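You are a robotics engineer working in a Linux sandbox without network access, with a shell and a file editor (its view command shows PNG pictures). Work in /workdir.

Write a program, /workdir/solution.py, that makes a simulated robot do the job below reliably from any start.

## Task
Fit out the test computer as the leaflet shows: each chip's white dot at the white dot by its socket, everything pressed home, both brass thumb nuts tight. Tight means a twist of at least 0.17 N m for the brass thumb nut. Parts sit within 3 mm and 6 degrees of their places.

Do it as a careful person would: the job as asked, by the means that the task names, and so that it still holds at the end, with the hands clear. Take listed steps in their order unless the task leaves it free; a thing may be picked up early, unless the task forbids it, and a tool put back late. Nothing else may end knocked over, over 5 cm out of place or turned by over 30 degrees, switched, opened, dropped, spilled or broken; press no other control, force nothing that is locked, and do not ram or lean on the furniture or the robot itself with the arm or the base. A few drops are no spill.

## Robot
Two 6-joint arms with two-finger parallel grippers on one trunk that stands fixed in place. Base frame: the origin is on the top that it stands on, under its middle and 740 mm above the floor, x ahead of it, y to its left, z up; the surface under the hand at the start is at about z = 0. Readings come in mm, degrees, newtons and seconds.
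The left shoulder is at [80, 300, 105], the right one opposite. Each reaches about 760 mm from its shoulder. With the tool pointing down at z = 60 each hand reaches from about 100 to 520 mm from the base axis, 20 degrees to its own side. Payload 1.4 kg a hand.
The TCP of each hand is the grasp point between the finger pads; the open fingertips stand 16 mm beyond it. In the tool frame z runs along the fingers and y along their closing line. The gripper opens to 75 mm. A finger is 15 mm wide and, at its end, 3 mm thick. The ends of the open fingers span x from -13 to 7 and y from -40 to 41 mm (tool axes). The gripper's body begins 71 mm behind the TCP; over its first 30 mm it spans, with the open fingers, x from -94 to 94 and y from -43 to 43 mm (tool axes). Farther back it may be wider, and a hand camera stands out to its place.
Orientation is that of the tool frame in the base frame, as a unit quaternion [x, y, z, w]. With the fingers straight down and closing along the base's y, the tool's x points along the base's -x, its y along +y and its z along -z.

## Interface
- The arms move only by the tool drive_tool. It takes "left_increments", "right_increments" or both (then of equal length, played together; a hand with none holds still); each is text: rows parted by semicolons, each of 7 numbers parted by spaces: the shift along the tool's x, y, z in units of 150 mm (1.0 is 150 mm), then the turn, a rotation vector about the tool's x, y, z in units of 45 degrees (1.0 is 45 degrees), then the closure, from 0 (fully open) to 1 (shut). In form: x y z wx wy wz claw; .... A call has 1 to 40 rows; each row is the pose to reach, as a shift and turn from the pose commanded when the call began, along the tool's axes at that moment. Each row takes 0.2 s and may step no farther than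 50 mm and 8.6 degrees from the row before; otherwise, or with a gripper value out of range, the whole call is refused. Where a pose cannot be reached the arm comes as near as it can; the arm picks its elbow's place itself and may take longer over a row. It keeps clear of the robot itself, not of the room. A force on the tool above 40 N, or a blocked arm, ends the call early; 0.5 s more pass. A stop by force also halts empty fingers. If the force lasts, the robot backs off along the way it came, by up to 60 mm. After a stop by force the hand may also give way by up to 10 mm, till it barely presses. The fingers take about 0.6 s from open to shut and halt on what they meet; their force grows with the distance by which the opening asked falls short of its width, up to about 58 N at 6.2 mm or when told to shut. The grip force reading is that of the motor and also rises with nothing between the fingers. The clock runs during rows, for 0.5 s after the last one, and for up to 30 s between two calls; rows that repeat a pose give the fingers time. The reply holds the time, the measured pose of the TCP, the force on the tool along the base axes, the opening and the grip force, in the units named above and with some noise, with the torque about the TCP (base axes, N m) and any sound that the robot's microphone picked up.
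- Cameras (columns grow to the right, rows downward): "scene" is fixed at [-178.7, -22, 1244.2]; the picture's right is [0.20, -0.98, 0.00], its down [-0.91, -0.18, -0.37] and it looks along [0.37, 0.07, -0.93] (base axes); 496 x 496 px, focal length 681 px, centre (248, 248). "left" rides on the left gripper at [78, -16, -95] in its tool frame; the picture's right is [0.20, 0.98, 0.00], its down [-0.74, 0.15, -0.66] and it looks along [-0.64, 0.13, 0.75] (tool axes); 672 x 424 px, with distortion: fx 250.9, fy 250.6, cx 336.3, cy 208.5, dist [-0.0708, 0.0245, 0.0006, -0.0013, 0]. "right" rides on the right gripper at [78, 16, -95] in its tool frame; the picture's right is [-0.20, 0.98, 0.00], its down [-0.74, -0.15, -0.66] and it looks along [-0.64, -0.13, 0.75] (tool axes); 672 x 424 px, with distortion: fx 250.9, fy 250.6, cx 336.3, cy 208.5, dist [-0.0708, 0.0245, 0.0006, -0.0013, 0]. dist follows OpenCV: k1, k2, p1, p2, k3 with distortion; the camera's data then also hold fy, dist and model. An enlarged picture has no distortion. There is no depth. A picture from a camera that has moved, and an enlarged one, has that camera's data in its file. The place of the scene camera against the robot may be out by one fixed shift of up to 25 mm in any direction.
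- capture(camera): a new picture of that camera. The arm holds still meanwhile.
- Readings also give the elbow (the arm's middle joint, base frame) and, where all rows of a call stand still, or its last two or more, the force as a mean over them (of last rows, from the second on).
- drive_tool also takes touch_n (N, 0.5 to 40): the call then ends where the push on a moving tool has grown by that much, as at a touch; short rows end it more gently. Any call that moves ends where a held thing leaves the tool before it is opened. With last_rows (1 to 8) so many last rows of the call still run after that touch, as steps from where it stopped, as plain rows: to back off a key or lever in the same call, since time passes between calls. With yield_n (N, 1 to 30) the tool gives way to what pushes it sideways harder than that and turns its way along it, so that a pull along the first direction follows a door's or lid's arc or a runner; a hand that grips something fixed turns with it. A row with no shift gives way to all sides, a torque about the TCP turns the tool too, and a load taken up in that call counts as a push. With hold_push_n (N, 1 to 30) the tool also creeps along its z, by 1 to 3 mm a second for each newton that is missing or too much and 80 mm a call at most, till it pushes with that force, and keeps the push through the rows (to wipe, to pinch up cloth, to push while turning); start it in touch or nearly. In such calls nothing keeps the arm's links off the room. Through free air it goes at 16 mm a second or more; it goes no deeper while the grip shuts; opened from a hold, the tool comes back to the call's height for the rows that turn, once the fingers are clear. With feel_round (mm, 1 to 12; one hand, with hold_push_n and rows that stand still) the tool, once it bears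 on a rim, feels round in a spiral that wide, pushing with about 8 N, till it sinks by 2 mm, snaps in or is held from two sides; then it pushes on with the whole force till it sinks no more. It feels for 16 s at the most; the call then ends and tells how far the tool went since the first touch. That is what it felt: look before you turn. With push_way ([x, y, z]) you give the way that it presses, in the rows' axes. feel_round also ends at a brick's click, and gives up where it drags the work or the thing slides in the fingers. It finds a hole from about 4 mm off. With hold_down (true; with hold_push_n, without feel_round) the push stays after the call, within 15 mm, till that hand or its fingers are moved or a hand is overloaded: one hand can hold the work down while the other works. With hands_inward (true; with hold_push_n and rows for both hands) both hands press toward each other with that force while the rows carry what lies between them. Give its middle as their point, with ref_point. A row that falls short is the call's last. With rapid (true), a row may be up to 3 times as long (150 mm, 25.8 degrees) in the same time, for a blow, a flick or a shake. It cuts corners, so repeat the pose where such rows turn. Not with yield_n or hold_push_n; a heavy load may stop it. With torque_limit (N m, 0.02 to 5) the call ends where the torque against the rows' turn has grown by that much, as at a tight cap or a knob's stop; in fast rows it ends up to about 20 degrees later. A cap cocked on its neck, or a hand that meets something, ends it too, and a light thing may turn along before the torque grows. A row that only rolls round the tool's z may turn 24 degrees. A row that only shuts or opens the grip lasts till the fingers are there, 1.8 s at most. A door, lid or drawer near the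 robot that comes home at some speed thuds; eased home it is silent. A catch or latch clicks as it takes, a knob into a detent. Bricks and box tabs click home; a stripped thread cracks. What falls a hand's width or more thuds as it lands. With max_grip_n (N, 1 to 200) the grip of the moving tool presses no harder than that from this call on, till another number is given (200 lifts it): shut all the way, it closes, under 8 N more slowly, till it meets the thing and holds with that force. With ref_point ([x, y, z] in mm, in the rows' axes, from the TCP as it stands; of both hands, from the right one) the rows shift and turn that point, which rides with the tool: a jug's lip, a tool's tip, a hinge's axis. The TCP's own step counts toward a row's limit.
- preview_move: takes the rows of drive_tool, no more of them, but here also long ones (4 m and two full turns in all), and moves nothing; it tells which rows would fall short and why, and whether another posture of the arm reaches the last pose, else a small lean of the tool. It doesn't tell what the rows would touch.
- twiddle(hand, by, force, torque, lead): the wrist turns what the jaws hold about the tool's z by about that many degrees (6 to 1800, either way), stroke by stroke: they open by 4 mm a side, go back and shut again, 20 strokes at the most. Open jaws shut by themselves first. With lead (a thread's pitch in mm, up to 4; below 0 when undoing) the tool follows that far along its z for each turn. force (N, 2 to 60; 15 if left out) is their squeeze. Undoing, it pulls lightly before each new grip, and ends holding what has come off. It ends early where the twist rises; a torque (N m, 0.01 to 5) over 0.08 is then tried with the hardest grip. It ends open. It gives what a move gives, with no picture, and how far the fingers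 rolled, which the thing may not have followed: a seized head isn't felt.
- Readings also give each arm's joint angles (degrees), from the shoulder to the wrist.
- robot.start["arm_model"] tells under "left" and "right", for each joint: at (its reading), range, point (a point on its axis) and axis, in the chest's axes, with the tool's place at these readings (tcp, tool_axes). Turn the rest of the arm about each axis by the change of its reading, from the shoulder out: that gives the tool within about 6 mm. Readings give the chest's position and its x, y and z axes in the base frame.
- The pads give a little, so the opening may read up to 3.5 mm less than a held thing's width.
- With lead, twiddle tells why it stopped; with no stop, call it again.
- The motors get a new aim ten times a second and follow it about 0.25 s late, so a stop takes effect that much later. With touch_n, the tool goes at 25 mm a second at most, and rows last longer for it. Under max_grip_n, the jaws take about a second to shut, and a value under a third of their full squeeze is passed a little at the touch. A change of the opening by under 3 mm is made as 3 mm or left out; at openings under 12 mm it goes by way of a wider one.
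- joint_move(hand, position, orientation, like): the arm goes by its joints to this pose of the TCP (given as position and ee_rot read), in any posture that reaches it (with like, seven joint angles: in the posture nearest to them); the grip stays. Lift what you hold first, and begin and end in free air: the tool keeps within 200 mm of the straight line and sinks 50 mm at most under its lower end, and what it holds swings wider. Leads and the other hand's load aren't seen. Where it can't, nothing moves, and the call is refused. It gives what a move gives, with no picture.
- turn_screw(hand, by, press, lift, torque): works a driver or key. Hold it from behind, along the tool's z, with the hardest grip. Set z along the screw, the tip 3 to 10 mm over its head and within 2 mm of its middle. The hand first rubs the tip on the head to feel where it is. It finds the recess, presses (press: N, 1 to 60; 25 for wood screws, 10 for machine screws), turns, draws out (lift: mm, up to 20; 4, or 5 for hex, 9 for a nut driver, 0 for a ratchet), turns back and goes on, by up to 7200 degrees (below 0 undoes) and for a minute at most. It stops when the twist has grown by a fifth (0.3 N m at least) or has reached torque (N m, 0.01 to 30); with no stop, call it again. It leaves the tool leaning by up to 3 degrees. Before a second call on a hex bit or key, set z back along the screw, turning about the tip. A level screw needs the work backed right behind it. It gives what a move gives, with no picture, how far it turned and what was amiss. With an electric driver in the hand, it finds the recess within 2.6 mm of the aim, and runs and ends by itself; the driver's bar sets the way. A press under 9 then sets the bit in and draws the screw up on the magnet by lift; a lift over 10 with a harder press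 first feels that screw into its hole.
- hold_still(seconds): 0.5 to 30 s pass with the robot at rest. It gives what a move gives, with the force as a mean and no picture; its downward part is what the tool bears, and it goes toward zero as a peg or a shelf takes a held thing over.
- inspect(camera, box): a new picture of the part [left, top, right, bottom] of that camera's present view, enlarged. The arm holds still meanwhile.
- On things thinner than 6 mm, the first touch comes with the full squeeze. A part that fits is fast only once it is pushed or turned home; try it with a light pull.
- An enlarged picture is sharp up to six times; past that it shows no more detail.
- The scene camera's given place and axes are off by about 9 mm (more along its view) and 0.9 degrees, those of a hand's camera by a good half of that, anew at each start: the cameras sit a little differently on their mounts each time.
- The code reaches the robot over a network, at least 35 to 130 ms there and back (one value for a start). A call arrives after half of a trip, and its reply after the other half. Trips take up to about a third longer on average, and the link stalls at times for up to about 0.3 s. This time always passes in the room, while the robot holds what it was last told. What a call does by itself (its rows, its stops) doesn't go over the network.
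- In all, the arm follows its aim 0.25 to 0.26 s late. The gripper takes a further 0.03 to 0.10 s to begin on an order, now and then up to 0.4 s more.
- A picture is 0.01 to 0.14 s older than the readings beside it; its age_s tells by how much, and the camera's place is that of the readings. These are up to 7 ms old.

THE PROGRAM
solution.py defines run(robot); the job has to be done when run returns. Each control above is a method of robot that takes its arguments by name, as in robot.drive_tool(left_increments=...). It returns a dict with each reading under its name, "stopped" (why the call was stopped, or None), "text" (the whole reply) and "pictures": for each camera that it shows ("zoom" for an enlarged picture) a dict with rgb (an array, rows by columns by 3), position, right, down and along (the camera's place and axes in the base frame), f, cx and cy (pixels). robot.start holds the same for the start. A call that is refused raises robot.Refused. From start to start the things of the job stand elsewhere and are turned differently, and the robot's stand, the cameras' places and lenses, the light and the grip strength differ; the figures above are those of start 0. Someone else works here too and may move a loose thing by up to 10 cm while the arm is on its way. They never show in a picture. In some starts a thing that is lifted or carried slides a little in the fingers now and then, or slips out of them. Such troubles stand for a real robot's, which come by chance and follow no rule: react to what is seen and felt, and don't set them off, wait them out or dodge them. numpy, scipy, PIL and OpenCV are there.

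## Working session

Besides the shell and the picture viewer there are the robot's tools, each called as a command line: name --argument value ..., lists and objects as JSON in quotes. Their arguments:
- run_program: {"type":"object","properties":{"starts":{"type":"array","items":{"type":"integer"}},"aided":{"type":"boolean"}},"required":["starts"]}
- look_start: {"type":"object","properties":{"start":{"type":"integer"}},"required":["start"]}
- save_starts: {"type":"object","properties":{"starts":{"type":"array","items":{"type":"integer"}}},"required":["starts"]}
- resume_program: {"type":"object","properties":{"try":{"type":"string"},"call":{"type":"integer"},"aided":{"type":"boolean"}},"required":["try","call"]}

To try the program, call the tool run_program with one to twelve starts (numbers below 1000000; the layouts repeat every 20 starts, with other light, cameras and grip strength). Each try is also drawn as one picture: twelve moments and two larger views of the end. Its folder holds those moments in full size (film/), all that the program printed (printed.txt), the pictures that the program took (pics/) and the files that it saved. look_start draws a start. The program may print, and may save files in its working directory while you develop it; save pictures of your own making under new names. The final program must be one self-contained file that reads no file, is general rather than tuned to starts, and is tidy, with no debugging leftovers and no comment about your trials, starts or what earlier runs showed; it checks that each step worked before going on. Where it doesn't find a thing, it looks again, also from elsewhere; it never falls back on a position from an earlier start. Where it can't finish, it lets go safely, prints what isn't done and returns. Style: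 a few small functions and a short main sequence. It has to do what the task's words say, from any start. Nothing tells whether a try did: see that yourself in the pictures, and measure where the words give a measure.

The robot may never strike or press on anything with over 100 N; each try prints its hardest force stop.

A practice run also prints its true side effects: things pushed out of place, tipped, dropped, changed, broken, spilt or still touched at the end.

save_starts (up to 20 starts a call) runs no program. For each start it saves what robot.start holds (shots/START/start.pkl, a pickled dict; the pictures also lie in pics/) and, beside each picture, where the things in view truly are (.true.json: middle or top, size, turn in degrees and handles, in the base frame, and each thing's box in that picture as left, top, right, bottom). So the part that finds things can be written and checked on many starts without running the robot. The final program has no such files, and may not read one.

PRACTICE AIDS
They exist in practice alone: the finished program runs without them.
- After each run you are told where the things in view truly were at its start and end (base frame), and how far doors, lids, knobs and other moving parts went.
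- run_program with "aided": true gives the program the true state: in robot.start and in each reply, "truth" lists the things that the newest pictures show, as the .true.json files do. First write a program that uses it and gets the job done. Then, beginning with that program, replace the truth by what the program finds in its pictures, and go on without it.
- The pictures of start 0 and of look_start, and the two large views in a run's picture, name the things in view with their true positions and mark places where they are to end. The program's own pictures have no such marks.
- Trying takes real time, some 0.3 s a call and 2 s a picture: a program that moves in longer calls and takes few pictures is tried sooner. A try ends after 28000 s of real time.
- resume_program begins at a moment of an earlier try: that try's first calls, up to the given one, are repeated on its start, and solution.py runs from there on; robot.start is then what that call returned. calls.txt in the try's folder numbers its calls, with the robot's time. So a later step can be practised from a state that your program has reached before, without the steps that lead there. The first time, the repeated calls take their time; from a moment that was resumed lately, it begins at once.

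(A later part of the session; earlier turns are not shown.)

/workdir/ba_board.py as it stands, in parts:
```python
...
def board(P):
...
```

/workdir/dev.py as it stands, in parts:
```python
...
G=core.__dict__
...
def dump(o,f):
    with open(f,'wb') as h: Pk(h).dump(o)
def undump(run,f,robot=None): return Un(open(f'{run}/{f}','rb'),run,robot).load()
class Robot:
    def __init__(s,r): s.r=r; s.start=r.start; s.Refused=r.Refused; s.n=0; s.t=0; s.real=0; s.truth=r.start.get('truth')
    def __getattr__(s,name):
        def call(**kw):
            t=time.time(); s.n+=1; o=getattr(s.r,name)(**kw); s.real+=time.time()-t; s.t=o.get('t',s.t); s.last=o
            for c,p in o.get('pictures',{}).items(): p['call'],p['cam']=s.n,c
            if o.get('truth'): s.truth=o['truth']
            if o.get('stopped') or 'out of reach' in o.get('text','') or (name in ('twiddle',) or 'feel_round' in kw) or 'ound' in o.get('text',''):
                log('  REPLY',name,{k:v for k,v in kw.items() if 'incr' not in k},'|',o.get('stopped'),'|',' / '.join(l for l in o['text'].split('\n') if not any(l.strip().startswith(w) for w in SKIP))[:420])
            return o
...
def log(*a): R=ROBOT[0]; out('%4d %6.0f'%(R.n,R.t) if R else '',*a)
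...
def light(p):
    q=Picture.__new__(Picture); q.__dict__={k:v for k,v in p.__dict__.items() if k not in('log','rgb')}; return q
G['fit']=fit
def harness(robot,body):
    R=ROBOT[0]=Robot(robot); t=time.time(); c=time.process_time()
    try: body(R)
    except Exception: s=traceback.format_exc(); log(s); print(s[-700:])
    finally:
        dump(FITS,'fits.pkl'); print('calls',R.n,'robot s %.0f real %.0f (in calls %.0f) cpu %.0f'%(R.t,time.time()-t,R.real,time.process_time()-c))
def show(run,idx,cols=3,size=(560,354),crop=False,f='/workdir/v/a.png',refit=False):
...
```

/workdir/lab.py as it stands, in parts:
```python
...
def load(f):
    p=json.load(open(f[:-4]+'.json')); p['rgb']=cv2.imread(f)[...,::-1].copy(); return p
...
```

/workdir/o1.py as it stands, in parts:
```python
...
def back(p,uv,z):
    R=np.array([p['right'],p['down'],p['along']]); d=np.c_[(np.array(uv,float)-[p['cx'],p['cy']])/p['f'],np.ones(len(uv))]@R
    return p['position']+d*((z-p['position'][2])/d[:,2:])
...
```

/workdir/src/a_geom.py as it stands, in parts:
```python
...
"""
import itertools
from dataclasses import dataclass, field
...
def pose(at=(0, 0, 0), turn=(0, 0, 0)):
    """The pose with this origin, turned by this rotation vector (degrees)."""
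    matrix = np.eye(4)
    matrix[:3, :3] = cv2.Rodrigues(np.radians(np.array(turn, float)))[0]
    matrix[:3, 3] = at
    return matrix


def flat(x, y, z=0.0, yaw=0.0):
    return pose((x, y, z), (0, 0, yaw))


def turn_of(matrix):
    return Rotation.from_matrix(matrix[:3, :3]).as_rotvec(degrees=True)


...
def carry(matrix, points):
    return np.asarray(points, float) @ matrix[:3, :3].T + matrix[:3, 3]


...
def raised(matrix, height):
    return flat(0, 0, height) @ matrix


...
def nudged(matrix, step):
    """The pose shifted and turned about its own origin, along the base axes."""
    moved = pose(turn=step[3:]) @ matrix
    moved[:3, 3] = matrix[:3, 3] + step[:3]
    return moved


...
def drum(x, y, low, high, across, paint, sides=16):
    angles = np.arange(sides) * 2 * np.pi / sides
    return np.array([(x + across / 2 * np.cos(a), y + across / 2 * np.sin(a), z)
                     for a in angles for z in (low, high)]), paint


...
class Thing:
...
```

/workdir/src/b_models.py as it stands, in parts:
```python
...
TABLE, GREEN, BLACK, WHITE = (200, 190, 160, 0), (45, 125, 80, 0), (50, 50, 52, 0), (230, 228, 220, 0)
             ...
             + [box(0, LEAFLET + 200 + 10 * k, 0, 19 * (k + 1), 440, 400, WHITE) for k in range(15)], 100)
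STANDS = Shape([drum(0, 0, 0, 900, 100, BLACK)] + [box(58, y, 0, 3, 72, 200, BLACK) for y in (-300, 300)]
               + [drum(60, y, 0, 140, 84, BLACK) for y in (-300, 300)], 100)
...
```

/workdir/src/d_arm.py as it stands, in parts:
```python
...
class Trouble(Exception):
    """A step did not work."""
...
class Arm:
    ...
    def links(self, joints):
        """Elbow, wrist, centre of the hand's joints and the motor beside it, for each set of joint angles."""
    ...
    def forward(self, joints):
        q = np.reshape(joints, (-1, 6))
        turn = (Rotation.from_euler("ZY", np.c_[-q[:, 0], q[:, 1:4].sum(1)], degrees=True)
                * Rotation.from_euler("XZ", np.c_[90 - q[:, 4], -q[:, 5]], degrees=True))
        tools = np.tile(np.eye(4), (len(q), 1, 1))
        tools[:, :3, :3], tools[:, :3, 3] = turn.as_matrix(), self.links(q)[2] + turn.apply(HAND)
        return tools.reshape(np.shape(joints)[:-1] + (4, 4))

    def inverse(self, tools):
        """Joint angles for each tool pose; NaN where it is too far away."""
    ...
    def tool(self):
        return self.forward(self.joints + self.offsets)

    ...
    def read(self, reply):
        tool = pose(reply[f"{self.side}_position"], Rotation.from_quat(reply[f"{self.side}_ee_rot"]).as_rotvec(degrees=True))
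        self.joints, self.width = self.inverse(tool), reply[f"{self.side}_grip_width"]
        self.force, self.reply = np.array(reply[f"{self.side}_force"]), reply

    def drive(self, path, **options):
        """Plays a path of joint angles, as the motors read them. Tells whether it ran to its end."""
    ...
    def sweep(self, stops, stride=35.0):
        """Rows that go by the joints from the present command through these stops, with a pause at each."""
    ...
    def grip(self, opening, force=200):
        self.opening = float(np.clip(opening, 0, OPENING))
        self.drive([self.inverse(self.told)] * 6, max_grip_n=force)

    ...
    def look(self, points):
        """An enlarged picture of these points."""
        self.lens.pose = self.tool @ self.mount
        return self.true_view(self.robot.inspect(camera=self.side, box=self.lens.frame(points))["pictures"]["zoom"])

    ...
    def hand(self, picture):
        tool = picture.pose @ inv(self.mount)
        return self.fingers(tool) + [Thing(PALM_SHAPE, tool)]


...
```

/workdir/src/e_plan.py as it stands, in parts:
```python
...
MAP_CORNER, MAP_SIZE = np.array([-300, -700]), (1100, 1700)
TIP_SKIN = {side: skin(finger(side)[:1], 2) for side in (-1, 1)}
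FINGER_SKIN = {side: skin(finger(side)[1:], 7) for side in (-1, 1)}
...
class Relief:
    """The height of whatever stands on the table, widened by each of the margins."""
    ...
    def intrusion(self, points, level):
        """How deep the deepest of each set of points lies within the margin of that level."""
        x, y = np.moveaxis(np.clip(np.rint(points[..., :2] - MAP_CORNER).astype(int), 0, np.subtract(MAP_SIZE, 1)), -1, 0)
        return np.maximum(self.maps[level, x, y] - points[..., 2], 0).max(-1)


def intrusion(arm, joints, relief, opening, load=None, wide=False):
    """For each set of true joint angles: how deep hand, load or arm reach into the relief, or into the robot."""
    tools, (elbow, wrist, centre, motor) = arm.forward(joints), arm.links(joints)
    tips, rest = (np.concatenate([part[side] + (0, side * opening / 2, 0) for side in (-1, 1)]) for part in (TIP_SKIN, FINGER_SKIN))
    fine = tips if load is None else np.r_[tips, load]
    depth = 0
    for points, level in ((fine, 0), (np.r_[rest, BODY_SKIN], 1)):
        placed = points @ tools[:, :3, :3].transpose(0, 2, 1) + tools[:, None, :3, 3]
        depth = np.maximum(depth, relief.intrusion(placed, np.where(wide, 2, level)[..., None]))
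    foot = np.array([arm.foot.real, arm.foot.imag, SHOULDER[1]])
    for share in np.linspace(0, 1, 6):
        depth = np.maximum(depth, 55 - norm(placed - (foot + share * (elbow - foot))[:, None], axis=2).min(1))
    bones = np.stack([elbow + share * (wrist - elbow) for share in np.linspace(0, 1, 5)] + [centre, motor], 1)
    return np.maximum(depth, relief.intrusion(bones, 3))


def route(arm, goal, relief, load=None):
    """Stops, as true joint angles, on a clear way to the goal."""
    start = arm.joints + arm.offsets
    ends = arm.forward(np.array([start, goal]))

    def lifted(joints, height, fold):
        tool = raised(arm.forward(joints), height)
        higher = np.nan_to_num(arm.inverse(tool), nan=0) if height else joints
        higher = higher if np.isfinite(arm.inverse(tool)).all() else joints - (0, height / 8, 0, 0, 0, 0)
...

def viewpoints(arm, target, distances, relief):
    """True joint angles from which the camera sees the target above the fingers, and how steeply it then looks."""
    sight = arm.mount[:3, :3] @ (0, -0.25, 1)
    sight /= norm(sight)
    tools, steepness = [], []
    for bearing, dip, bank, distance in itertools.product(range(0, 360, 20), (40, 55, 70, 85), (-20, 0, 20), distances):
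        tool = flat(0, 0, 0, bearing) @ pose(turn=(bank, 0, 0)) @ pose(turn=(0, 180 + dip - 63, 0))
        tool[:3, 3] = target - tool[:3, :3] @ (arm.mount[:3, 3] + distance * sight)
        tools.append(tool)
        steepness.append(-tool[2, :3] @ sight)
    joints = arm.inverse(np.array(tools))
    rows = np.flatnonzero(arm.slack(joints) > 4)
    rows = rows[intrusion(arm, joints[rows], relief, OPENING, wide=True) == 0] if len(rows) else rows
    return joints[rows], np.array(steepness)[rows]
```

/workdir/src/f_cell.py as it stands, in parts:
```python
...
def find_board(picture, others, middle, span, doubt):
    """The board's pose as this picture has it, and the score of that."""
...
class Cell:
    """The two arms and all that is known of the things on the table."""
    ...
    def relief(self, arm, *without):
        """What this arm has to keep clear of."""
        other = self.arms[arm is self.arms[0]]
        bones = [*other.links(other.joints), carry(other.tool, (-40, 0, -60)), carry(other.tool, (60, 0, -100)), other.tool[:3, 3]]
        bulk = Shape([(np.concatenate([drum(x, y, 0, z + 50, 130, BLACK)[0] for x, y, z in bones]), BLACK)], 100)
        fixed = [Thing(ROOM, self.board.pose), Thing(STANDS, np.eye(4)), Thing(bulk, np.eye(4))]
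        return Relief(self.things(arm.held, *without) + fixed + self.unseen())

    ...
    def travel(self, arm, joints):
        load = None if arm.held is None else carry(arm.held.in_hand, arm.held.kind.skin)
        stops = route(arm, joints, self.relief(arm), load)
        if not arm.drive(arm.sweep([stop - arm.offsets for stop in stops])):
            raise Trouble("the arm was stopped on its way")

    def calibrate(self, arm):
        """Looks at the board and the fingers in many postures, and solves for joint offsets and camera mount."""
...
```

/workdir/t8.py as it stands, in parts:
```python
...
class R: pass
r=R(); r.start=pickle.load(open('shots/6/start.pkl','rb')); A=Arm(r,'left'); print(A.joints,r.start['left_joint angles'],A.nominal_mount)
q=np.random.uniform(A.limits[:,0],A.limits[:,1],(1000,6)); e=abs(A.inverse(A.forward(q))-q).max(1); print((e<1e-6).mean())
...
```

```bash
cd /workdir; python3 - <<'E'
s=open('dev.py').read()
s=s.replace("s.n=0; s.t=0;","s.n=0; s.p=0; s.t=0;").replace("s.n+=1; o=","s.n+=1; s.p+=1+(name=='inspect'); o=").replace("p['call'],p['cam']=s.n,c","p['call'],p['cam']=s.p,c")
open('dev.py','w').write(s)
E
cat > solution.py <<'E'
import sys; sys.path.insert(0,'/workdir')
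from dev import *
def body(robot):
    arm=Arm(robot,'left'); T=flat(280,100,110,0)@pose(turn=(0,180,0)); arm.drive(arm.sweep([arm.inverse(raised(T,30))])); rng=np.random.default_rng(1)
    sg=np.sign(arm.inverse(raised(T,4))-arm.inverse(T)+1e-3); log(arm.inverse(raised(T,4))-arm.inverse(T))
    F=np.array([0.15, 0.4, 0.3, 0.25, 0.25, 0.2])
    pats={'A':[(0.6*np.array([1,1.5,1.2,1.2,1.2,1]),(1,1,.6,.3,.1,0,0))],
          'B':[(1.3,(1,1,.6,.3,.1,0,0))],
          'C':[(1.3,(1,1,0,0,0))],
          'D':[(1.3,(1,1,.8,.6,.45,.3,.2,.12,.06,.03,0,0))],
          'E':[(2.5,(1,1,.6,.3,.1,0,0))],
          'F':[(F*3,[(-1)**(k//2)*(1-(k//2)/10) for k in range(20)]+[0])],
          'G':[(F*5,[(-1)**k*(1-k/20) for k in range(20)]+[0])]}
    for name,[(amp,sh)] in pats.items():
        E=[];C=[]
        for k in range(9):
            Gk=nudged(T,rng.normal(size=6)*[1,1,1,.3,.3,.3]); q=arm.inverse(Gk)
            arm.drive([q+sg*amp*s for s in sh]); E.append(arm.joints-q); C.append(gap(Gk,arm.tool))
        log(name,'mean',np.mean(E,0),'sd',np.std(E,0),'cart sd',np.std(C,0))
    for j in range(6):
        q=arm.inverse(T); d=np.eye(6)[j]; arm.drive([q-d,q-d,q-d]); o=[]
        for a in list(np.arange(-.9,.71,.1))+list(np.arange(.6,-.7,-.1)):
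            arm.drive([q+a*d]); o.append((arm.joints-q)[j]-a)
        log('J',j+1,np.array(o))
def run(robot): harness(robot,body)
E
```

```text
(no output)
```

run_program --starts '[6]'

```text
start 6: the program ran to its end; ended at 330 s after 250 calls; force stops 0; side effects: none; picture: runs/011_start6/film.png
truly, at the start (base frame, mm): card clamp bar middle [451.0, 63.0, 4.0], turned 2.0 degrees; processor chip middle [203.0, 226.0, 16.0], turned -93.0 degrees; video chip middle [295.0, 262.0, 16.0], turned 87.0 degrees; test rom chip middle [207.0, 300.0, 16.0], turned 87.0 degrees; test rom chip middle [251.0, 290.0, 16.0], turned -93.0 degrees; clock chip middle [248.0, 222.0, 18.0], turned -93.0 degrees; heat sink middle [459.0, 330.0, 6.0], turned 49.0 degrees; blade fuse middle [147.0, 27.0, 3.0], turned 143.0 degrees; blade fuse middle [151.0, 112.0, 3.0], turned 65.0 degrees; memory module middle [146.0, -208.0, 20.0], turned -89.0 degrees; memory module middle [174.0, -208.0, 20.0], turned -89.0 degrees; memory module middle [202.0, -208.0, 20.0], turned -89.0 degrees; memory module middle [230.0, -208.0, 20.0], turned -89.0 degrees; blue plug-in card middle [300.0, -207.0, 41.0], turned -89.0 degrees; yellow plug-in card middle [334.0, -207.0, 41.0], turned -89.0 degrees; red plug-in card middle [266.0, -207.0, 41.0], turned -89.0 degrees
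truly, at the end (base frame, mm): card clamp bar middle [451.0, 63.0, 4.0], turned 2.0 degrees; processor chip middle [203.0, 226.0, 16.0], turned -93.0 degrees; clock chip middle [248.0, 222.0, 18.0], turned -93.0 degrees; heat sink middle [459.0, 330.0, 6.0], turned 49.0 degrees; blade fuse middle [147.0, 27.0, 3.0], turned 143.0 degrees; blade fuse middle [151.0, 112.0, 3.0], turned 65.0 degrees; memory module middle [146.0, -208.0, 20.0], turned -89.0 degrees; memory module middle [174.0, -208.0, 20.0], turned -89.0 degrees; memory module middle [202.0, -208.0, 20.0], turned -89.0 degrees; memory module middle [230.0, -208.0, 20.0], turned -89.0 degrees; blue plug-in card middle [300.0, -207.0, 41.0], turned -89.0 degrees; yellow plug-in card middle [334.0, -207.0, 41.0], turned -89.0 degrees; red plug-in card middle [266.0, -207.0, 41.0], turned -89.0 degrees; brass thumb nut middle [456.0, -52.0, 7.0], turned -144.0 degrees; brass thumb nut middle [434.0, -195.0, 7.0], turned -156.0 degrees; test computer board middle [315.0, 30.0, 51.0], turned -90.0 degrees
calls 250 robot s 330 real 74 (in calls 74) cpu 1
```

```bash
cd /workdir; cat runs/011_start6/log.txt
```

```text
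   1      2 [ 0.   -0.04 -0.86  0.9   0.    0.  ]
  10     20 A mean [ 0.17 -0.3  -0.1   0.1   0.31  0.19] sd [0.09 0.06 0.16 0.15 0.1  0.14] cart sd [0.31 0.39 0.5  0.08 0.1  0.11]
  19     38 B mean [ 0.25 -0.34 -0.07  0.11  0.42  0.37] sd [0.08 0.11 0.15 0.13 0.09 0.07] cart sd [0.29 0.4  0.62 0.1  0.09 0.08]
  28     52 C mean [ 0.19 -0.51  0.04  0.01  0.21  0.19] sd [0.11 0.11 0.14 0.1  0.11 0.1 ] cart sd [0.37 0.58 0.35 0.12 0.1  0.09]
  37     79 D mean [ 0.28 -0.31 -0.04  0.07  0.47  0.37] sd [0.08 0.14 0.2  0.14 0.12 0.12] cart sd [0.26 0.34 0.58 0.06 0.16 0.1 ]
  46     97 E mean [ 0.21 -0.42 -0.02  0.05  0.37  0.34] sd [0.05 0.13 0.11 0.08 0.08 0.1 ] cart sd [0.25 0.37 0.29 0.08 0.1  0.08]
  55    140 F mean [0.07 0.07 0.05 0.01 0.12 0.  ] sd [0.04 0.1  0.12 0.13 0.06 0.07] cart sd [0.29 0.22 0.37 0.09 0.07 0.1 ]
  64    183 G mean [0.07 0.07 0.02 0.04 0.13 0.04] sd [0.07 0.06 0.13 0.14 0.06 0.07] cart sd [0.29 0.35 0.43 0.07 0.04 0.09]
  95    207 J 1 [ 0.11 -0.   -0.03 -0.13 -0.15 -0.18 -0.19 -0.16 -0.26 -0.18 -0.25 -0.27 -0.2  -0.18 -0.3  -0.26 -0.38 -0.27 -0.19 -0.14 -0.04 -0.03  0.07  0.15  0.02  0.14  0.13  0.13  0.15  0.16]
 126    232 J 2 [ 0.46  0.37  0.17  0.14  0.03 -0.04 -0.15 -0.3  -0.01 -0.04 -0.13 -0.33 -0.43 -0.05 -0.15 -0.18 -0.3  -0.2  -0.14 -0.02  0.07  0.17  0.27  0.39  0.34  0.51  0.33  0.24  0.27  0.37]
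 157    257 J 3 [0.18 0.15 0.42 0.25 0.22 0.39 0.25 0.32 0.26 0.23 0.2  0.12 0.29 0.16 0.32 0.27 0.45 0.48 0.61 0.53 0.61 0.19 0.26 0.21 0.09 0.17 0.27 0.36 0.25 0.37]
 188    281 J 4 [ 0.29  0.08 -0.04 -0.12 -0.26 -0.38 -0.47 -0.49 -0.18 -0.25 -0.27 -0.36 -0.42  0.16  0.04 -0.06 -0.16 -0.06  0.04  0.13  0.24  0.38  0.46  0.13  0.23  0.23  0.33  0.48 -0.13 -0.  ]
 219    306 J 5 [ 0.33  0.23  0.13  0.03 -0.07 -0.17  0.07 -0.03 -0.22 -0.32 -0.42 -0.02 -0.05 -0.15 -0.25  0.13  0.03  0.13  0.23  0.33  0.43  0.3   0.4   0.39  0.51  0.13  0.23  0.33  0.43  0.53]
 250    330 J 6 [-0.06 -0.13 -0.23 -0.33 -0.12 -0.22 -0.32 -0.42 -0.2  -0.3  -0.4  -0.2  -0.3  -0.28 -0.15 -0.26 -0.36 -0.26 -0.16 -0.04  0.04  0.14  0.24  0.02  0.14  0.24  0.34  0.44  0.15  0.25]
```

```bash
cd /workdir; cat > solution.py <<'E'
import sys; sys.path.insert(0,'/workdir')
from dev import *
def body(robot):
    cell=Cell(robot); cell.board.pose=find_board(cell.scene,[],(300,100),450,(10,10,.3,.1,.1,4))[1]
    C=None; V=[]
    T={'proc':(203,226,16,35),'video':(295,262,16,35),'rom':(251,290,16,30),'clock':(248,222,18,25),'sink':(459,330,6,35),'fuse':(151,112,3,18),'bar':(451,63,4,70),'tray':(270,262,5,110),
       'mem':(146,-208,20,55),'card':(266,-207,41,65),'card3':(334,-207,41,65),'rack':(240,-208,10,130),'nut':(456,-52,7,20),'nut2':(434,-195,7,20)}
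    for arm,names in zip(cell.arms,(list(T)[:8],list(T)[8:])):
        cell.calibrate(arm); arm.grip(75); C=cell.board.pose@inv(flat(315,30,0,-90))
        for n in names:
            X=carry(C,T[n][:3]); r=T[n][3]; J,st=viewpoints(arm,X,(140,165) if r<80 else (190,230),cell.relief(arm))
            if not len(J): J,st=viewpoints(arm,X,(200,240),cell.relief(arm))
            d=(arm.forward(J)@arm.mount)[:,:3,3]-X; d/=norm(d,axis=1)[:,None]; merit=st; tk=[]
            for k in range(4):
                i=merit.argmax(); tk.append(d[i]); merit=norm(d[:,None]-tk,axis=2).min(1); cell.travel(arm,J[i])
                p=arm.look(X+np.array(list(itertools.product((-r,r),(-r,r),(0,))))*0.8); V.append((n,light(p),arm.hand(p)))
        cell.travel(arm,np.array([0,-20,110,60,90,0.]))
    dump((V,C,cell.board.pose),'views.pkl')
def run(robot): harness(robot,body)
E
```

```text
(no output)
```

run_program --starts '[6]'

```text
start 6: the program ran to its end; ended at 124 s after 58 calls; force stops 0; side effects: none; picture: runs/012_start6/film.png
truly, at the start (base frame, mm): card clamp bar middle [451.0, 63.0, 4.0], turned 2.0 degrees; processor chip middle [203.0, 226.0, 16.0], turned -93.0 degrees; video chip middle [295.0, 262.0, 16.0], turned 87.0 degrees; test rom chip middle [207.0, 300.0, 16.0], turned 87.0 degrees; test rom chip middle [251.0, 290.0, 16.0], turned -93.0 degrees; clock chip middle [248.0, 222.0, 18.0], turned -93.0 degrees; heat sink middle [459.0, 330.0, 6.0], turned 49.0 degrees; blade fuse middle [147.0, 27.0, 3.0], turned 143.0 degrees; blade fuse middle [151.0, 112.0, 3.0], turned 65.0 degrees; memory module middle [146.0, -208.0, 20.0], turned -89.0 degrees; memory module middle [174.0, -208.0, 20.0], turned -89.0 degrees; memory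 module middle [202.0, -208.0, 20.0], turned -89.0 degrees; memory module middle [230.0, -208.0, 20.0], turned -89.0 degrees; blue plug-in card middle [300.0, -207.0, 41.0], turned -89.0 degrees; yellow plug-in card middle [334.0, -207.0, 41.0], turned -89.0 degrees; red plug-in card middle [266.0, -207.0, 41.0], turned -89.0 degrees
truly, at the end (base frame, mm): card clamp bar middle [451.0, 63.0, 4.0], turned 2.0 degrees; processor chip middle [203.0, 226.0, 16.0], turned -93.0 degrees; video chip middle [295.0, 262.0, 16.0], turned 87.0 degrees; test rom chip middle [207.0, 300.0, 16.0], turned 87.0 degrees; test rom chip middle [251.0, 290.0, 16.0], turned -93.0 degrees; clock chip middle [248.0, 222.0, 18.0], turned -93.0 degrees; heat sink middle [459.0, 330.0, 6.0], turned 49.0 degrees; blade fuse middle [147.0, 27.0, 3.0], turned 143.0 degrees; blade fuse middle [151.0, 112.0, 3.0], turned 65.0 degrees; memory module middle [146.0, -208.0, 20.0], turned -89.0 degrees; memory module middle [174.0, -208.0, 20.0], turned -89.0 degrees; memory module middle [202.0, -208.0, 20.0], turned -89.0 degrees; memory module middle [230.0, -208.0, 20.0], turned -89.0 degrees; blue plug-in card middle [300.0, -207.0, 41.0], turned -89.0 degrees; yellow plug-in card middle [334.0, -207.0, 41.0], turned -89.0 degrees; red plug-in card middle [266.0, -207.0, 41.0], turned -89.0 degrees
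Traceback (most recent call last):
  File "/workdir/dev.py", line 70, in harness
    try: body(R)
         ~~~~^^^
  File "solution.py", line 15, in body
    i=merit.argmax(); tk.append(d[i]); merit=norm(d[:,None]-tk,axis=2).min(1); cell.travel(arm,J[i])
                                                                               ~~~~~~~~~~~^^^^^^^^^^
  File "/workdir/all.py", line 682, in travel
core.Trouble: the arm was stopped on its way

calls 58 robot s 124 real 52 (in calls 39) cpu 13
```

```bash
cd /workdir; grep -v 'fit#' runs/012_start6/log.txt | cut -c1-600 | head; python3 - <<'E'
import cv2,glob
f=sorted(glob.glob('/workdir/runs/012_start6/film/*'));print(f[-3:])
E
```

```text
  58    124   REPLY drive_tool {} | None | left hand out of reach, approached as far as the arm can: row 9 (row 9: the arm would meet the robot's body; short by 4.0 mm and 6.0 degrees) / left joints allow a turn about the tool's z of: [90.0, 0.0]
  58    124 Traceback (most recent call last):
  File "/workdir/dev.py", line 70, in harness
    try: body(R)
         ~~~~^^^
  File "solution.py", line 15, in body
    i=merit.argmax(); tk.append(d[i]); merit=norm(d[:,None]-tk,axis=2).min(1); cell.travel(arm,J[i])
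                                                                               ~~~~~~~~~~~^^^^^^^^^^
  File "/workdir/all.py", line 682, in travel
core.Trouble: the arm was stopped on its way
['/workdir/runs/012_start6/film/09_111s.png', '/workdir/runs/012_start6/film/10_117s.png', '/workdir/runs/012_start6/film/11_124s.png']
```

View /workdir/runs/012_start6/film.png

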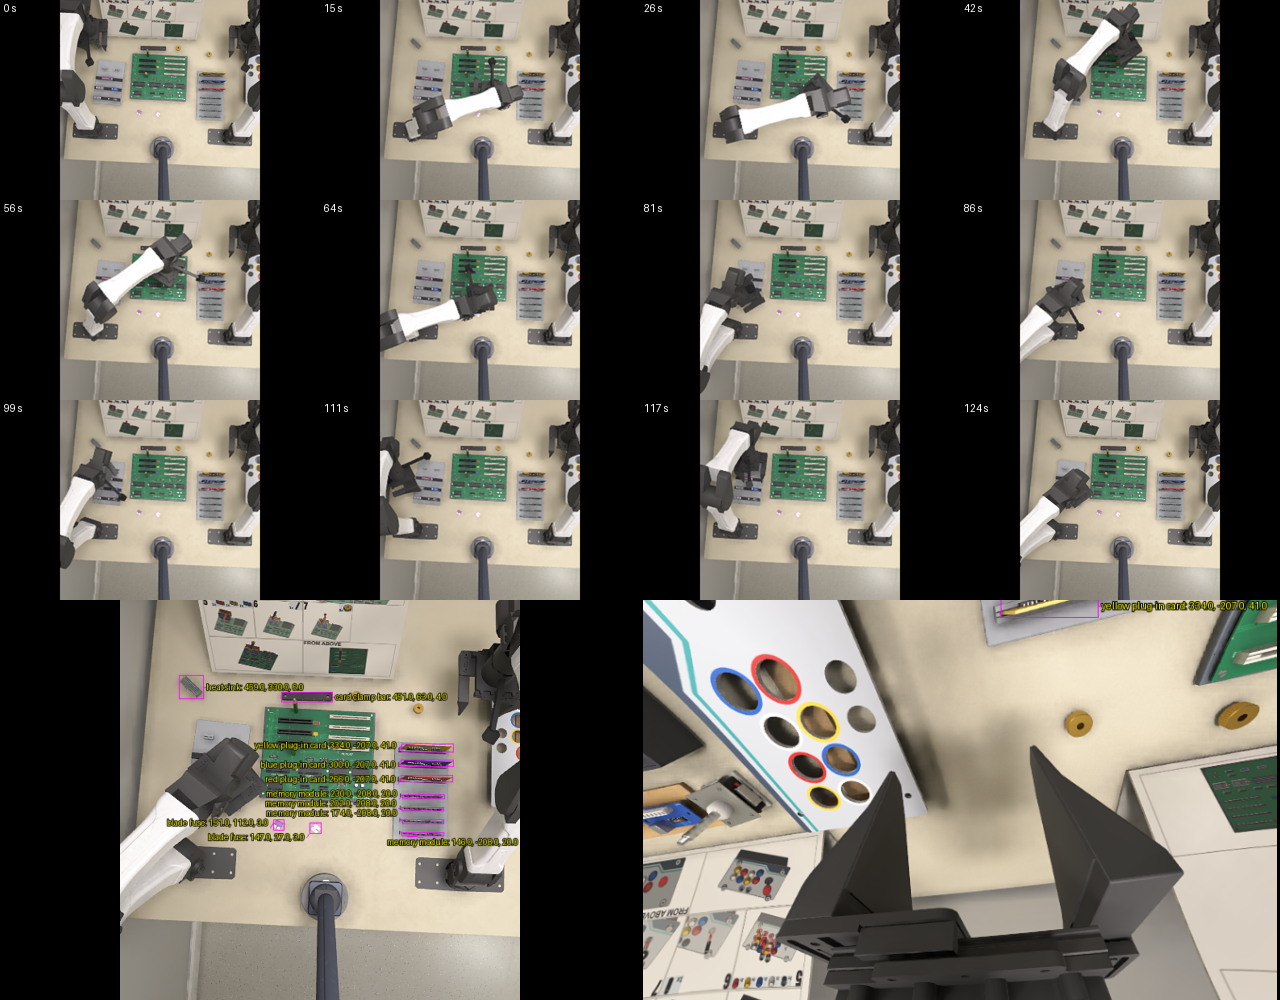

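```bash
cd /workdir; cp solution.py x_views.py; cat > solution.py <<'E'
import sys; sys.path.insert(0,'/workdir')
from dev import *
def body(robot):
    arm=Arm(robot,'left'); q0=np.array([20,0,100,65,90,0.]); arm.drive(arm.sweep([q0])); rng=np.random.default_rng(1); D=[]
    while len(D)<500:
        q=rng.uniform([-60,-50,60,-10,30,-112],[100,70,170,86,150,112]); T=arm.forward(q); r=abs(T[0,3]+1j*T[1,3]-arm.foot)
        if T[2,3]<0 or T[2,3]>200 or T[2,2]>-0.5 or (r>270 and norm(T[:2,3])>200) or abs(arm.inverse(T)-q).max()>.1: continue
        S=inv(arm.told)@arm.forward(np.linspace(q0,q,5)[1:])
        o=robot.r.preview_move(left_increments=';'.join(' '.join('%.5f'%v for v in np.r_[s[:3,3]/150,turn_of(s)/45,0]) for s in S)); D.append((q,o['text']))
    pickle.dump(D,open('D.pkl','wb'))
def run(robot): harness(robot,body)
E
```

```text
(no output)
```

run_program --starts '[6]'

```text
start 6: the program ran to its end; ended at 36 s after 501 calls; force stops 0; side effects: none; picture: runs/013_start6/film.png
truly, at the start (base frame, mm): card clamp bar middle [451.0, 63.0, 4.0], turned 2.0 degrees; processor chip middle [203.0, 226.0, 16.0], turned -93.0 degrees; video chip middle [295.0, 262.0, 16.0], turned 87.0 degrees; test rom chip middle [207.0, 300.0, 16.0], turned 87.0 degrees; test rom chip middle [251.0, 290.0, 16.0], turned -93.0 degrees; clock chip middle [248.0, 222.0, 18.0], turned -93.0 degrees; heat sink middle [459.0, 330.0, 6.0], turned 49.0 degrees; blade fuse middle [147.0, 27.0, 3.0], turned 143.0 degrees; blade fuse middle [151.0, 112.0, 3.0], turned 65.0 degrees; memory module middle [146.0, -208.0, 20.0], turned -89.0 degrees; memory module middle [174.0, -208.0, 20.0], turned -89.0 degrees; memory module middle [202.0, -208.0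, 20.0], turned -89.0 degrees; memory module middle [230.0, -208.0, 20.0], turned -89.0 degrees; blue plug-in card middle [300.0, -207.0, 41.0], turned -89.0 degrees; yellow plug-in card middle [334.0, -207.0, 41.0], turned -89.0 degrees; red plug-in card middle [266.0, -207.0, 41.0], turned -89.0 degrees
truly, at the end (base frame, mm): card clamp bar middle [451.0, 63.0, 4.0], turned 2.0 degrees; processor chip middle [203.0, 226.0, 16.0], turned -93.0 degrees; video chip middle [295.0, 262.0, 16.0], turned 87.0 degrees; test rom chip middle [207.0, 300.0, 16.0], turned 87.0 degrees; test rom chip middle [251.0, 290.0, 16.0], turned -93.0 degrees; clock chip middle [248.0, 222.0, 18.0], turned -93.0 degrees; heat sink middle [459.0, 330.0, 6.0], turned 49.0 degrees; blade fuse middle [147.0, 27.0, 3.0], turned 143.0 degrees; blade fuse middle [151.0, 112.0, 3.0], turned 65.0 degrees; memory module middle [146.0, -208.0, 20.0], turned -89.0 degrees; memory module middle [174.0, -208.0, 20.0], turned -89.0 degrees; memory module middle [202.0, -208.0, 20.0], turned -89.0 degrees; memory module middle [230.0, -208.0, 20.0], turned -89.0 degrees; blue plug-in card middle [300.0, -207.0, 41.0], turned -89.0 degrees; yellow plug-in card middle [334.0, -207.0, 41.0], turned -89.0 degrees; red plug-in card middle [266.0, -207.0, 41.0], turned -89.0 degrees
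calls 1 robot s 2 real 40 (in calls 0) cpu 2
```

```bash
cd /workdir; cat > t10.py <<'E'
from core import *
import collections,re
D=pickle.load(open('runs/013_start6/D.pkl','rb'))
print(collections.Counter(re.sub(r'[-\d.]+','#',t)[:230] for q,t in D).most_common(5))
class R: pass
r=R(); r.start=pickle.load(open('shots/6/start.pkl','rb')); A=Arm(r,'left')
def seg(P,a,b):
    t=np.clip((P-a)@(b-a)/((b-a)@(b-a)),0,1); return norm(P-a-t[:,None]*(b-a),axis=1).min()
F=[];Y=[]
for q,t in D:
    T=A.forward(q); e,w,c,m=A.links(q); sh=np.array([60+20*np.cos(np.radians(q[0])),300-20*np.sin(np.radians(q[0])),105]); P=carry(T,np.r_[BODY_SKIN,FINGER_SKIN[1]+(0,37,0),FINGER_SKIN[-1]-(0,37,0),TIP_SKIN[1]+(0,37,0),TIP_SKIN[-1]-(0,37,0)])
    F.append([seg(P,sh,e),seg(P,np.array([60,300,0.]),np.array([60,300,105.])),seg(P,e,w),norm(np.r_[P,[w,c,m]][:,:2],axis=1).min(),norm(c-sh),q[2]]); Y.append('body' in t or 'itself' in t)
F=np.array(F);Y=np.array(Y); print(Y.mean()); pickle.dump((F,Y),open('FY.pkl','wb'))
im=np.full((420,1260,3),255,np.uint8)
for k,(a,b) in enumerate(((0,1),(0,3),(0,2))):
    for f,y in zip(F,Y):
        if k==1 or f[3]>110: cv2.circle(im,(int(k*420+min(f[a],200)*2),int(410-min(f[b],200)*2)),3,(0,0,255) if y else (0,150,0),-1)
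    for g in range(0,201,50): im[410-2*g,k*420:k*420+400:3]=0; im[::3,k*420+2*g]=0
cv2.imwrite('v/a.png',im)
E
python3 t10.py
```

```text
[('every row is in reach', 314), ("left hand would fall short: row # (row #: the arm would meet the robot's body; short by # mm and # degrees; no clear posture reaches the last pose from here; it does with the tool turned by [#, #, #] degrees about the base axes)", 66), ("left hand would fall short: row #, # (row #: the arm would meet the robot's body; short by # mm and # degrees; no clear posture reaches the last pose from here)", 57), ("left hand would fall short: row # (row #: the arm would meet the robot's body; short by # mm and # degrees; no clear posture reaches the last pose from here)", 48), ("left hand would fall short: row #, # (row #: the arm would meet the robot's body; short by # mm and # degrees; no clear posture reaches the last pose from here; it does with the tool turned by [#, #, #] degrees about the base axes", 10)]
0.372
```

View /workdir/v/a.png

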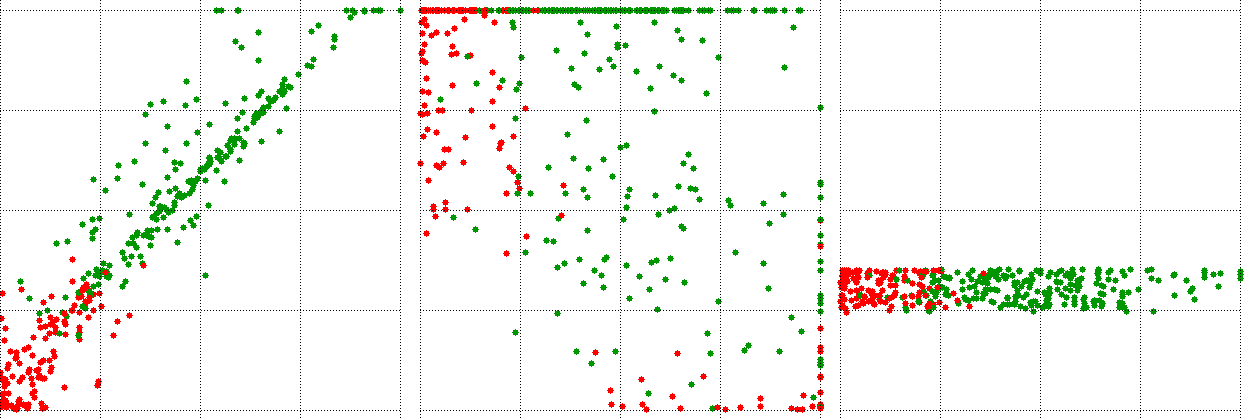

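```bash
cd /workdir; python3 - <<'E'
s=open('src/e_plan.py').read()
a=s.index("    foot = np.array([arm.foot.real"); b=s.index("    bones = np.stack")
s=s[:a]+'''    hip = np.array([arm.foot.real, arm.foot.imag, SHOULDER[1]])
    for start, bone, radius in ((hip, elbow - hip, 76), (hip, np.array([[0, 0, -SHOULDER[1]]]), 78)):
        offsets, bone = placed[:, ::3] - start, bone[:, None]
        share = np.clip((offsets * bone).sum(2) / (bone * bone).sum(2), 0, 1)
        depth = np.maximum(depth, radius - norm(offsets - share[..., None] * bone, axis=2).min(1))
'''+s[b:]
open('src/e_plan.py','w').write(s)
E
cat >> t10.py <<'E'
rel=Relief([Thing(STANDS,np.eye(4))]); Q=np.array([q for q,t in D]); d=intrusion(A,Q,rel,75); print('missed',(Y&(d==0)).sum(),'over-careful',(~Y&(d>0)).sum(),F[Y&(d==0)])
E
python3 t10.py | tail -5; cp x_views.py solution.py
```

```text
[('every row is in reach', 314), ("left hand would fall short: row # (row #: the arm would meet the robot's body; short by # mm and # degrees; no clear posture reaches the last pose from here; it does with the tool turned by [#, #, #] degrees about the base axes)", 66), ("left hand would fall short: row #, # (row #: the arm would meet the robot's body; short by # mm and # degrees; no clear posture reaches the last pose from here)", 57), ("left hand would fall short: row # (row #: the arm would meet the robot's body; short by # mm and # degrees; no clear posture reaches the last pose from here)", 48), ("left hand would fall short: row #, # (row #: the arm would meet the robot's body; short by # mm and # degrees; no clear posture reaches the last pose from here; it does with the tool turned by [#, #, #] degrees about the base axes", 10)]
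0.372
missed 1 over-careful 130 [[ 70.92  83.02  64.81  97.34 154.98 147.11]]
```

run_program --starts '[6]'

```text
start 6: the program ran to its end; ended at 227 s after 108 calls; force stops 0; side effects: none; picture: runs/014_start6/film.png
truly, at the start (base frame, mm): card clamp bar middle [451.0, 63.0, 4.0], turned 2.0 degrees; processor chip middle [203.0, 226.0, 16.0], turned -93.0 degrees; video chip middle [295.0, 262.0, 16.0], turned 87.0 degrees; test rom chip middle [207.0, 300.0, 16.0], turned 87.0 degrees; test rom chip middle [251.0, 290.0, 16.0], turned -93.0 degrees; clock chip middle [248.0, 222.0, 18.0], turned -93.0 degrees; heat sink middle [459.0, 330.0, 6.0], turned 49.0 degrees; blade fuse middle [147.0, 27.0, 3.0], turned 143.0 degrees; blade fuse middle [151.0, 112.0, 3.0], turned 65.0 degrees; memory module middle [146.0, -208.0, 20.0], turned -89.0 degrees; memory module middle [174.0, -208.0, 20.0], turned -89.0 degrees; memory module middle [202.0, -208.0, 20.0], turned -89.0 degrees; memory module middle [230.0, -208.0, 20.0], turned -89.0 degrees; blue plug-in card middle [300.0, -207.0, 41.0], turned -89.0 degrees; yellow plug-in card middle [334.0, -207.0, 41.0], turned -89.0 degrees; red plug-in card middle [266.0, -207.0, 41.0], turned -89.0 degrees
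truly, at the end (base frame, mm): card clamp bar middle [451.0, 63.0, 4.0], turned 2.0 degrees; processor chip middle [203.0, 226.0, 16.0], turned -93.0 degrees; video chip middle [295.0, 262.0, 16.0], turned 87.0 degrees; test rom chip middle [207.0, 300.0, 16.0], turned 87.0 degrees; test rom chip middle [251.0, 290.0, 16.0], turned -93.0 degrees; clock chip middle [248.0, 222.0, 18.0], turned -93.0 degrees; heat sink middle [459.0, 330.0, 6.0], turned 49.0 degrees; blade fuse middle [147.0, 27.0, 3.0], turned 143.0 degrees; blade fuse middle [151.0, 112.0, 3.0], turned 65.0 degrees; memory module middle [146.0, -208.0, 20.0], turned -89.0 degrees; memory module middle [174.0, -208.0, 20.0], turned -89.0 degrees; memory module middle [202.0, -208.0, 20.0], turned -89.0 degrees; memory module middle [230.0, -208.0, 20.0], turned -89.0 degrees; blue plug-in card middle [300.0, -207.0, 41.0], turned -89.0 degrees; yellow plug-in card middle [334.0, -207.0, 41.0], turned -89.0 degrees; red plug-in card middle [266.0, -207.0, 41.0], turned -89.0 degrees
Traceback (most recent call last):
  File "/workdir/dev.py", line 70, in harness
    try: body(R)
         ~~~~^^^
  File "solution.py", line 9, in body
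    cell.calibrate(arm); arm.grip(75); C=cell.board.pose@inv(flat(315,30,0,-90))
    ~~~~~~~~~~~~~~^^^^^
  File "/workdir/all.py", line 697, in calibrate
  File "/workdir/all.py", line 682, in travel
  File "/workdir/all.py", line 609, in route
core.Trouble: there is no clear way

calls 108 robot s 226 real 98 (in calls 75) cpu 23
```

```bash
cd /workdir; python3 - <<'E'
s=open('dev.py').read()
s=s.replace("def harness(robot,body):","""CELL=[None]; _cinit=Cell.__init__
def cinit(s,*a): _cinit(s,*a); CELL[0]=s
Cell.__init__=cinit
_route=route
def route(arm,goal,relief,load=None):
    try: return _route(arm,goal,relief,load)
    except Trouble: log('NO ROUTE',arm.side,arm.joints+arm.offsets,goal); raise
G['route']=route
def harness(robot,body):""").replace("dump(FITS,'fits.pkl');","dump(FITS,'fits.pkl'); dump(CELL[0],'cell.pkl');")
open('dev.py','w').write(s)
s=open('src/e_plan.py').read()
a=s.index("def route("); b=s.index("def viewpoints")
s=s[:a]+'''def detours(arm, joints):
    """Ways out from a posture, each a list of stops: straight up, then folded back, or tucked in high."""
    ways = []
    for height in (0, 25, 60, 110):
        higher = arm.inverse(raised(arm.forward(joints), height))
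        if np.isnan(higher).any():
            higher = joints - (0, height / 8, 0, 0, 0, 0)
        higher = np.clip(higher, arm.limits[:, 0] + arm.offsets + 2, arm.limits[:, 1] + arm.offsets - 2) if height else joints
        ways += [[higher], [higher, higher - (0, 12, 0, 0, 0, 0)], [higher, np.r_[joints[0], TUCKED, joints[4:]]]]
    return ways + [[higher, np.r_[joints[0], TUCKED, 90, 0]]]


def route(arm, goal, relief, load=None):
    """Stops, as true joint angles, on a clear way to the goal."""
    start = arm.joints + arm.offsets
    ends = arm.forward(np.array([start, goal]))[:, :3, 3]

    @functools.cache
    def fault(a, b):
        joints = np.linspace(a, b, int(abs(np.subtract(b, a) * (1, 1, 1, 0.6, 0.5, 0.4)).max() / 1.5) + 2)
        away = norm(arm.forward(joints)[:, None, :3, 3] - ends, axis=2).min(1)
        return intrusion(arm, joints, relief, max(arm.width, arm.opening), load, away > 45)[away > 6].max(initial=0)

    ways = [[start, *out, *back[::-1], goal] for out in detours(arm, start) for back in detours(arm, goal)]
    least, best = 5, None
    for way in sorted(ways, key=lambda way: abs(np.diff(way, axis=0))[:, :4].max(1).sum()):
        legs = [(tuple(a), tuple(b)) for a, b in zip(way, way[1:]) if abs(b - a).max() > 1e-6]
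        if all(fault(*leg) < least for leg in legs):
            least, best = max((fault(*leg) for leg in legs), default=0), [np.array(b) for _, b in legs]
            if least == 0:
                break
    if best is None:
        raise Trouble("there is no clear way")
    return best or [goal]


'''+s[b:]
s=s.replace("TIP_SKIN =","TUCKED = (-20, 85, 70)\nTIP_SKIN =",1)
open('src/e_plan.py','w').write(s)
s=open('src/a_geom.py').read().replace("import itertools","import functools\nimport itertools"); open('src/a_geom.py','w').write(s)
s=open('x_views.py').read().replace("[0,-20,110,60,90,0.]","[0,-20,85,70,90,0.]"); open('solution.py','w').write(s)
E
```

```text
(no output)
```

run_program --starts '[6]'

```text
start 6: the program ran to its end; ended at 239 s after 110 calls; force stops 0; side effects: none; picture: runs/015_start6/film.png
truly, at the start (base frame, mm): card clamp bar middle [451.0, 63.0, 4.0], turned 2.0 degrees; processor chip middle [203.0, 226.0, 16.0], turned -93.0 degrees; video chip middle [295.0, 262.0, 16.0], turned 87.0 degrees; test rom chip middle [207.0, 300.0, 16.0], turned 87.0 degrees; test rom chip middle [251.0, 290.0, 16.0], turned -93.0 degrees; clock chip middle [248.0, 222.0, 18.0], turned -93.0 degrees; heat sink middle [459.0, 330.0, 6.0], turned 49.0 degrees; blade fuse middle [147.0, 27.0, 3.0], turned 143.0 degrees; blade fuse middle [151.0, 112.0, 3.0], turned 65.0 degrees; memory module middle [146.0, -208.0, 20.0], turned -89.0 degrees; memory module middle [174.0, -208.0, 20.0], turned -89.0 degrees; memory module middle [202.0, -208.0, 20.0], turned -89.0 degrees; memory module middle [230.0, -208.0, 20.0], turned -89.0 degrees; blue plug-in card middle [300.0, -207.0, 41.0], turned -89.0 degrees; yellow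 plug-in card middle [334.0, -207.0, 41.0], turned -89.0 degrees; red plug-in card middle [266.0, -207.0, 41.0], turned -89.0 degrees
truly, at the end (base frame, mm): card clamp bar middle [451.0, 63.0, 4.0], turned 2.0 degrees; processor chip middle [203.0, 226.0, 16.0], turned -93.0 degrees; video chip middle [295.0, 262.0, 16.0], turned 87.0 degrees; test rom chip middle [207.0, 300.0, 16.0], turned 87.0 degrees; test rom chip middle [251.0, 290.0, 16.0], turned -93.0 degrees; clock chip middle [248.0, 222.0, 18.0], turned -93.0 degrees; heat sink middle [459.0, 330.0, 6.0], turned 49.0 degrees; blade fuse middle [147.0, 27.0, 3.0], turned 143.0 degrees; blade fuse middle [151.0, 112.0, 3.0], turned 65.0 degrees; memory module middle [146.0, -208.0, 20.0], turned -89.0 degrees; memory module middle [174.0, -208.0, 20.0], turned -89.0 degrees; memory module middle [202.0, -208.0, 20.0], turned -89.0 degrees; memory module middle [230.0, -208.0, 20.0], turned -89.0 degrees; blue plug-in card middle [300.0, -207.0, 41.0], turned -89.0 degrees; yellow plug-in card middle [334.0, -207.0, 41.0], turned -89.0 degrees; red plug-in card middle [266.0, -207.0, 41.0], turned -89.0 degrees
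Traceback (most recent call last):
  File "/workdir/dev.py", line 78, in harness
    try: body(R)
         ~~~~^^^
  File "solution.py", line 9, in body
    cell.calibrate(arm); arm.grip(75); C=cell.board.pose@inv(flat(315,30,0,-90))
    ~~~~~~~~~~~~~~^^^^^
  File "/workdir/all.py", line 695, in calibrate
  File "/workdir/all.py", line 680, in travel
  File "/workdir/dev.py", line 73, in route
    try: return _route(arm,goal,relief,load)
                ~~~~~~^^^^^^^^^^^^^^^^^^^^^^
  File "/workdir/all.py", line 607, in route
core.Trouble: there is no clear way

calls 110 robot s 238 real 87 (in calls 66) cpu 22
```

```bash
cd /workdir; grep 'NO ROUTE' runs/015_start6/log.txt; cat > t11.py <<'E'
from dev import *
cell=undump('runs/015_start6','cell.pkl'); arm=cell.arms[1]; rel=cell.relief(arm); q=arm.joints+arm.offsets
print(q,arm.tool[:3,3],[intrusion(arm,q[None],rel,75,None,w) for w in (False,True)], [intrusion(arm,np.array(w),rel,75,None,True) for w in detours(arm,q)])
cv2.imwrite('v/a.png',np.clip(rel.maps[0][::-1,::-1]*1.5,0,255).astype(np.uint8)[::2,::2])
E
python3 t11.py
```

```text
 110    238 NO ROUTE right [ -83.43   14.89   80.61   71.35   63.22 -103.64] [-51.46  40.21  59.58  79.59 112.99  88.41]
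[ -83.43   14.89   80.61   71.35   63.22 -103.64] [142.48  95.76 163.45] [array([553.8]), array([553.8])] [array([553.8]), array([553.8 , 625.44]), array([553.8 , 540.08]), array([0.]), array([  0.  , 605.72]), array([  0.  , 540.08]), array([0.]), array([  0.  , 579.09]), array([  0.  , 540.08]), array([522.07]), array([522.07, 377.53]), array([522.07, 540.08]), array([522.07, 617.22])]
```

```bash
cd /workdir; python3 - <<'E'
s=open('src/e_plan.py').read()
a=s.index("        return intrusion(arm, joints, relief, max("); b=s.index("def viewpoints")
s=s[:a]+'''        return np.minimum(intrusion(arm, joints, relief, max(arm.width, arm.opening), load, away > 45), 4)[away > 6].sum()

    ways = [[start, *out, *back[::-1], goal] for out in detours(arm, start) for back in detours(arm, goal)]
    least, best = 8 + 8 * min(intrusion(arm, start[None], relief, arm.width, load, True)[0], 4), None
    for way in sorted(ways, key=lambda way: abs(np.diff(way, axis=0))[:, :4].max(1).sum()):
        legs = [(tuple(a), tuple(b)) for a, b in zip(way, way[1:]) if abs(b - a).max() > 1e-6]
        if all(total < least for total in itertools.accumulate(fault(*leg) for leg in legs)):
            least, best = sum(fault(*leg) for leg in legs), [np.array(b) for _, b in legs]
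            if least == 0:
                break
    if best is None:
        raise Trouble("there is no clear way")
    return best or [goal]


'''+s[b:]
open('src/e_plan.py','w').write(s)
s=open('src/b_models.py').read().replace("[drum(0, 0, 0, 900, 100, BLACK)]","[drum(0, 0, 0, 90, 96, BLACK), drum(0, 0, 0, 900, 56, BLACK)]"); open('src/b_models.py','w').write(s)
E
```

```text
(no output)
```

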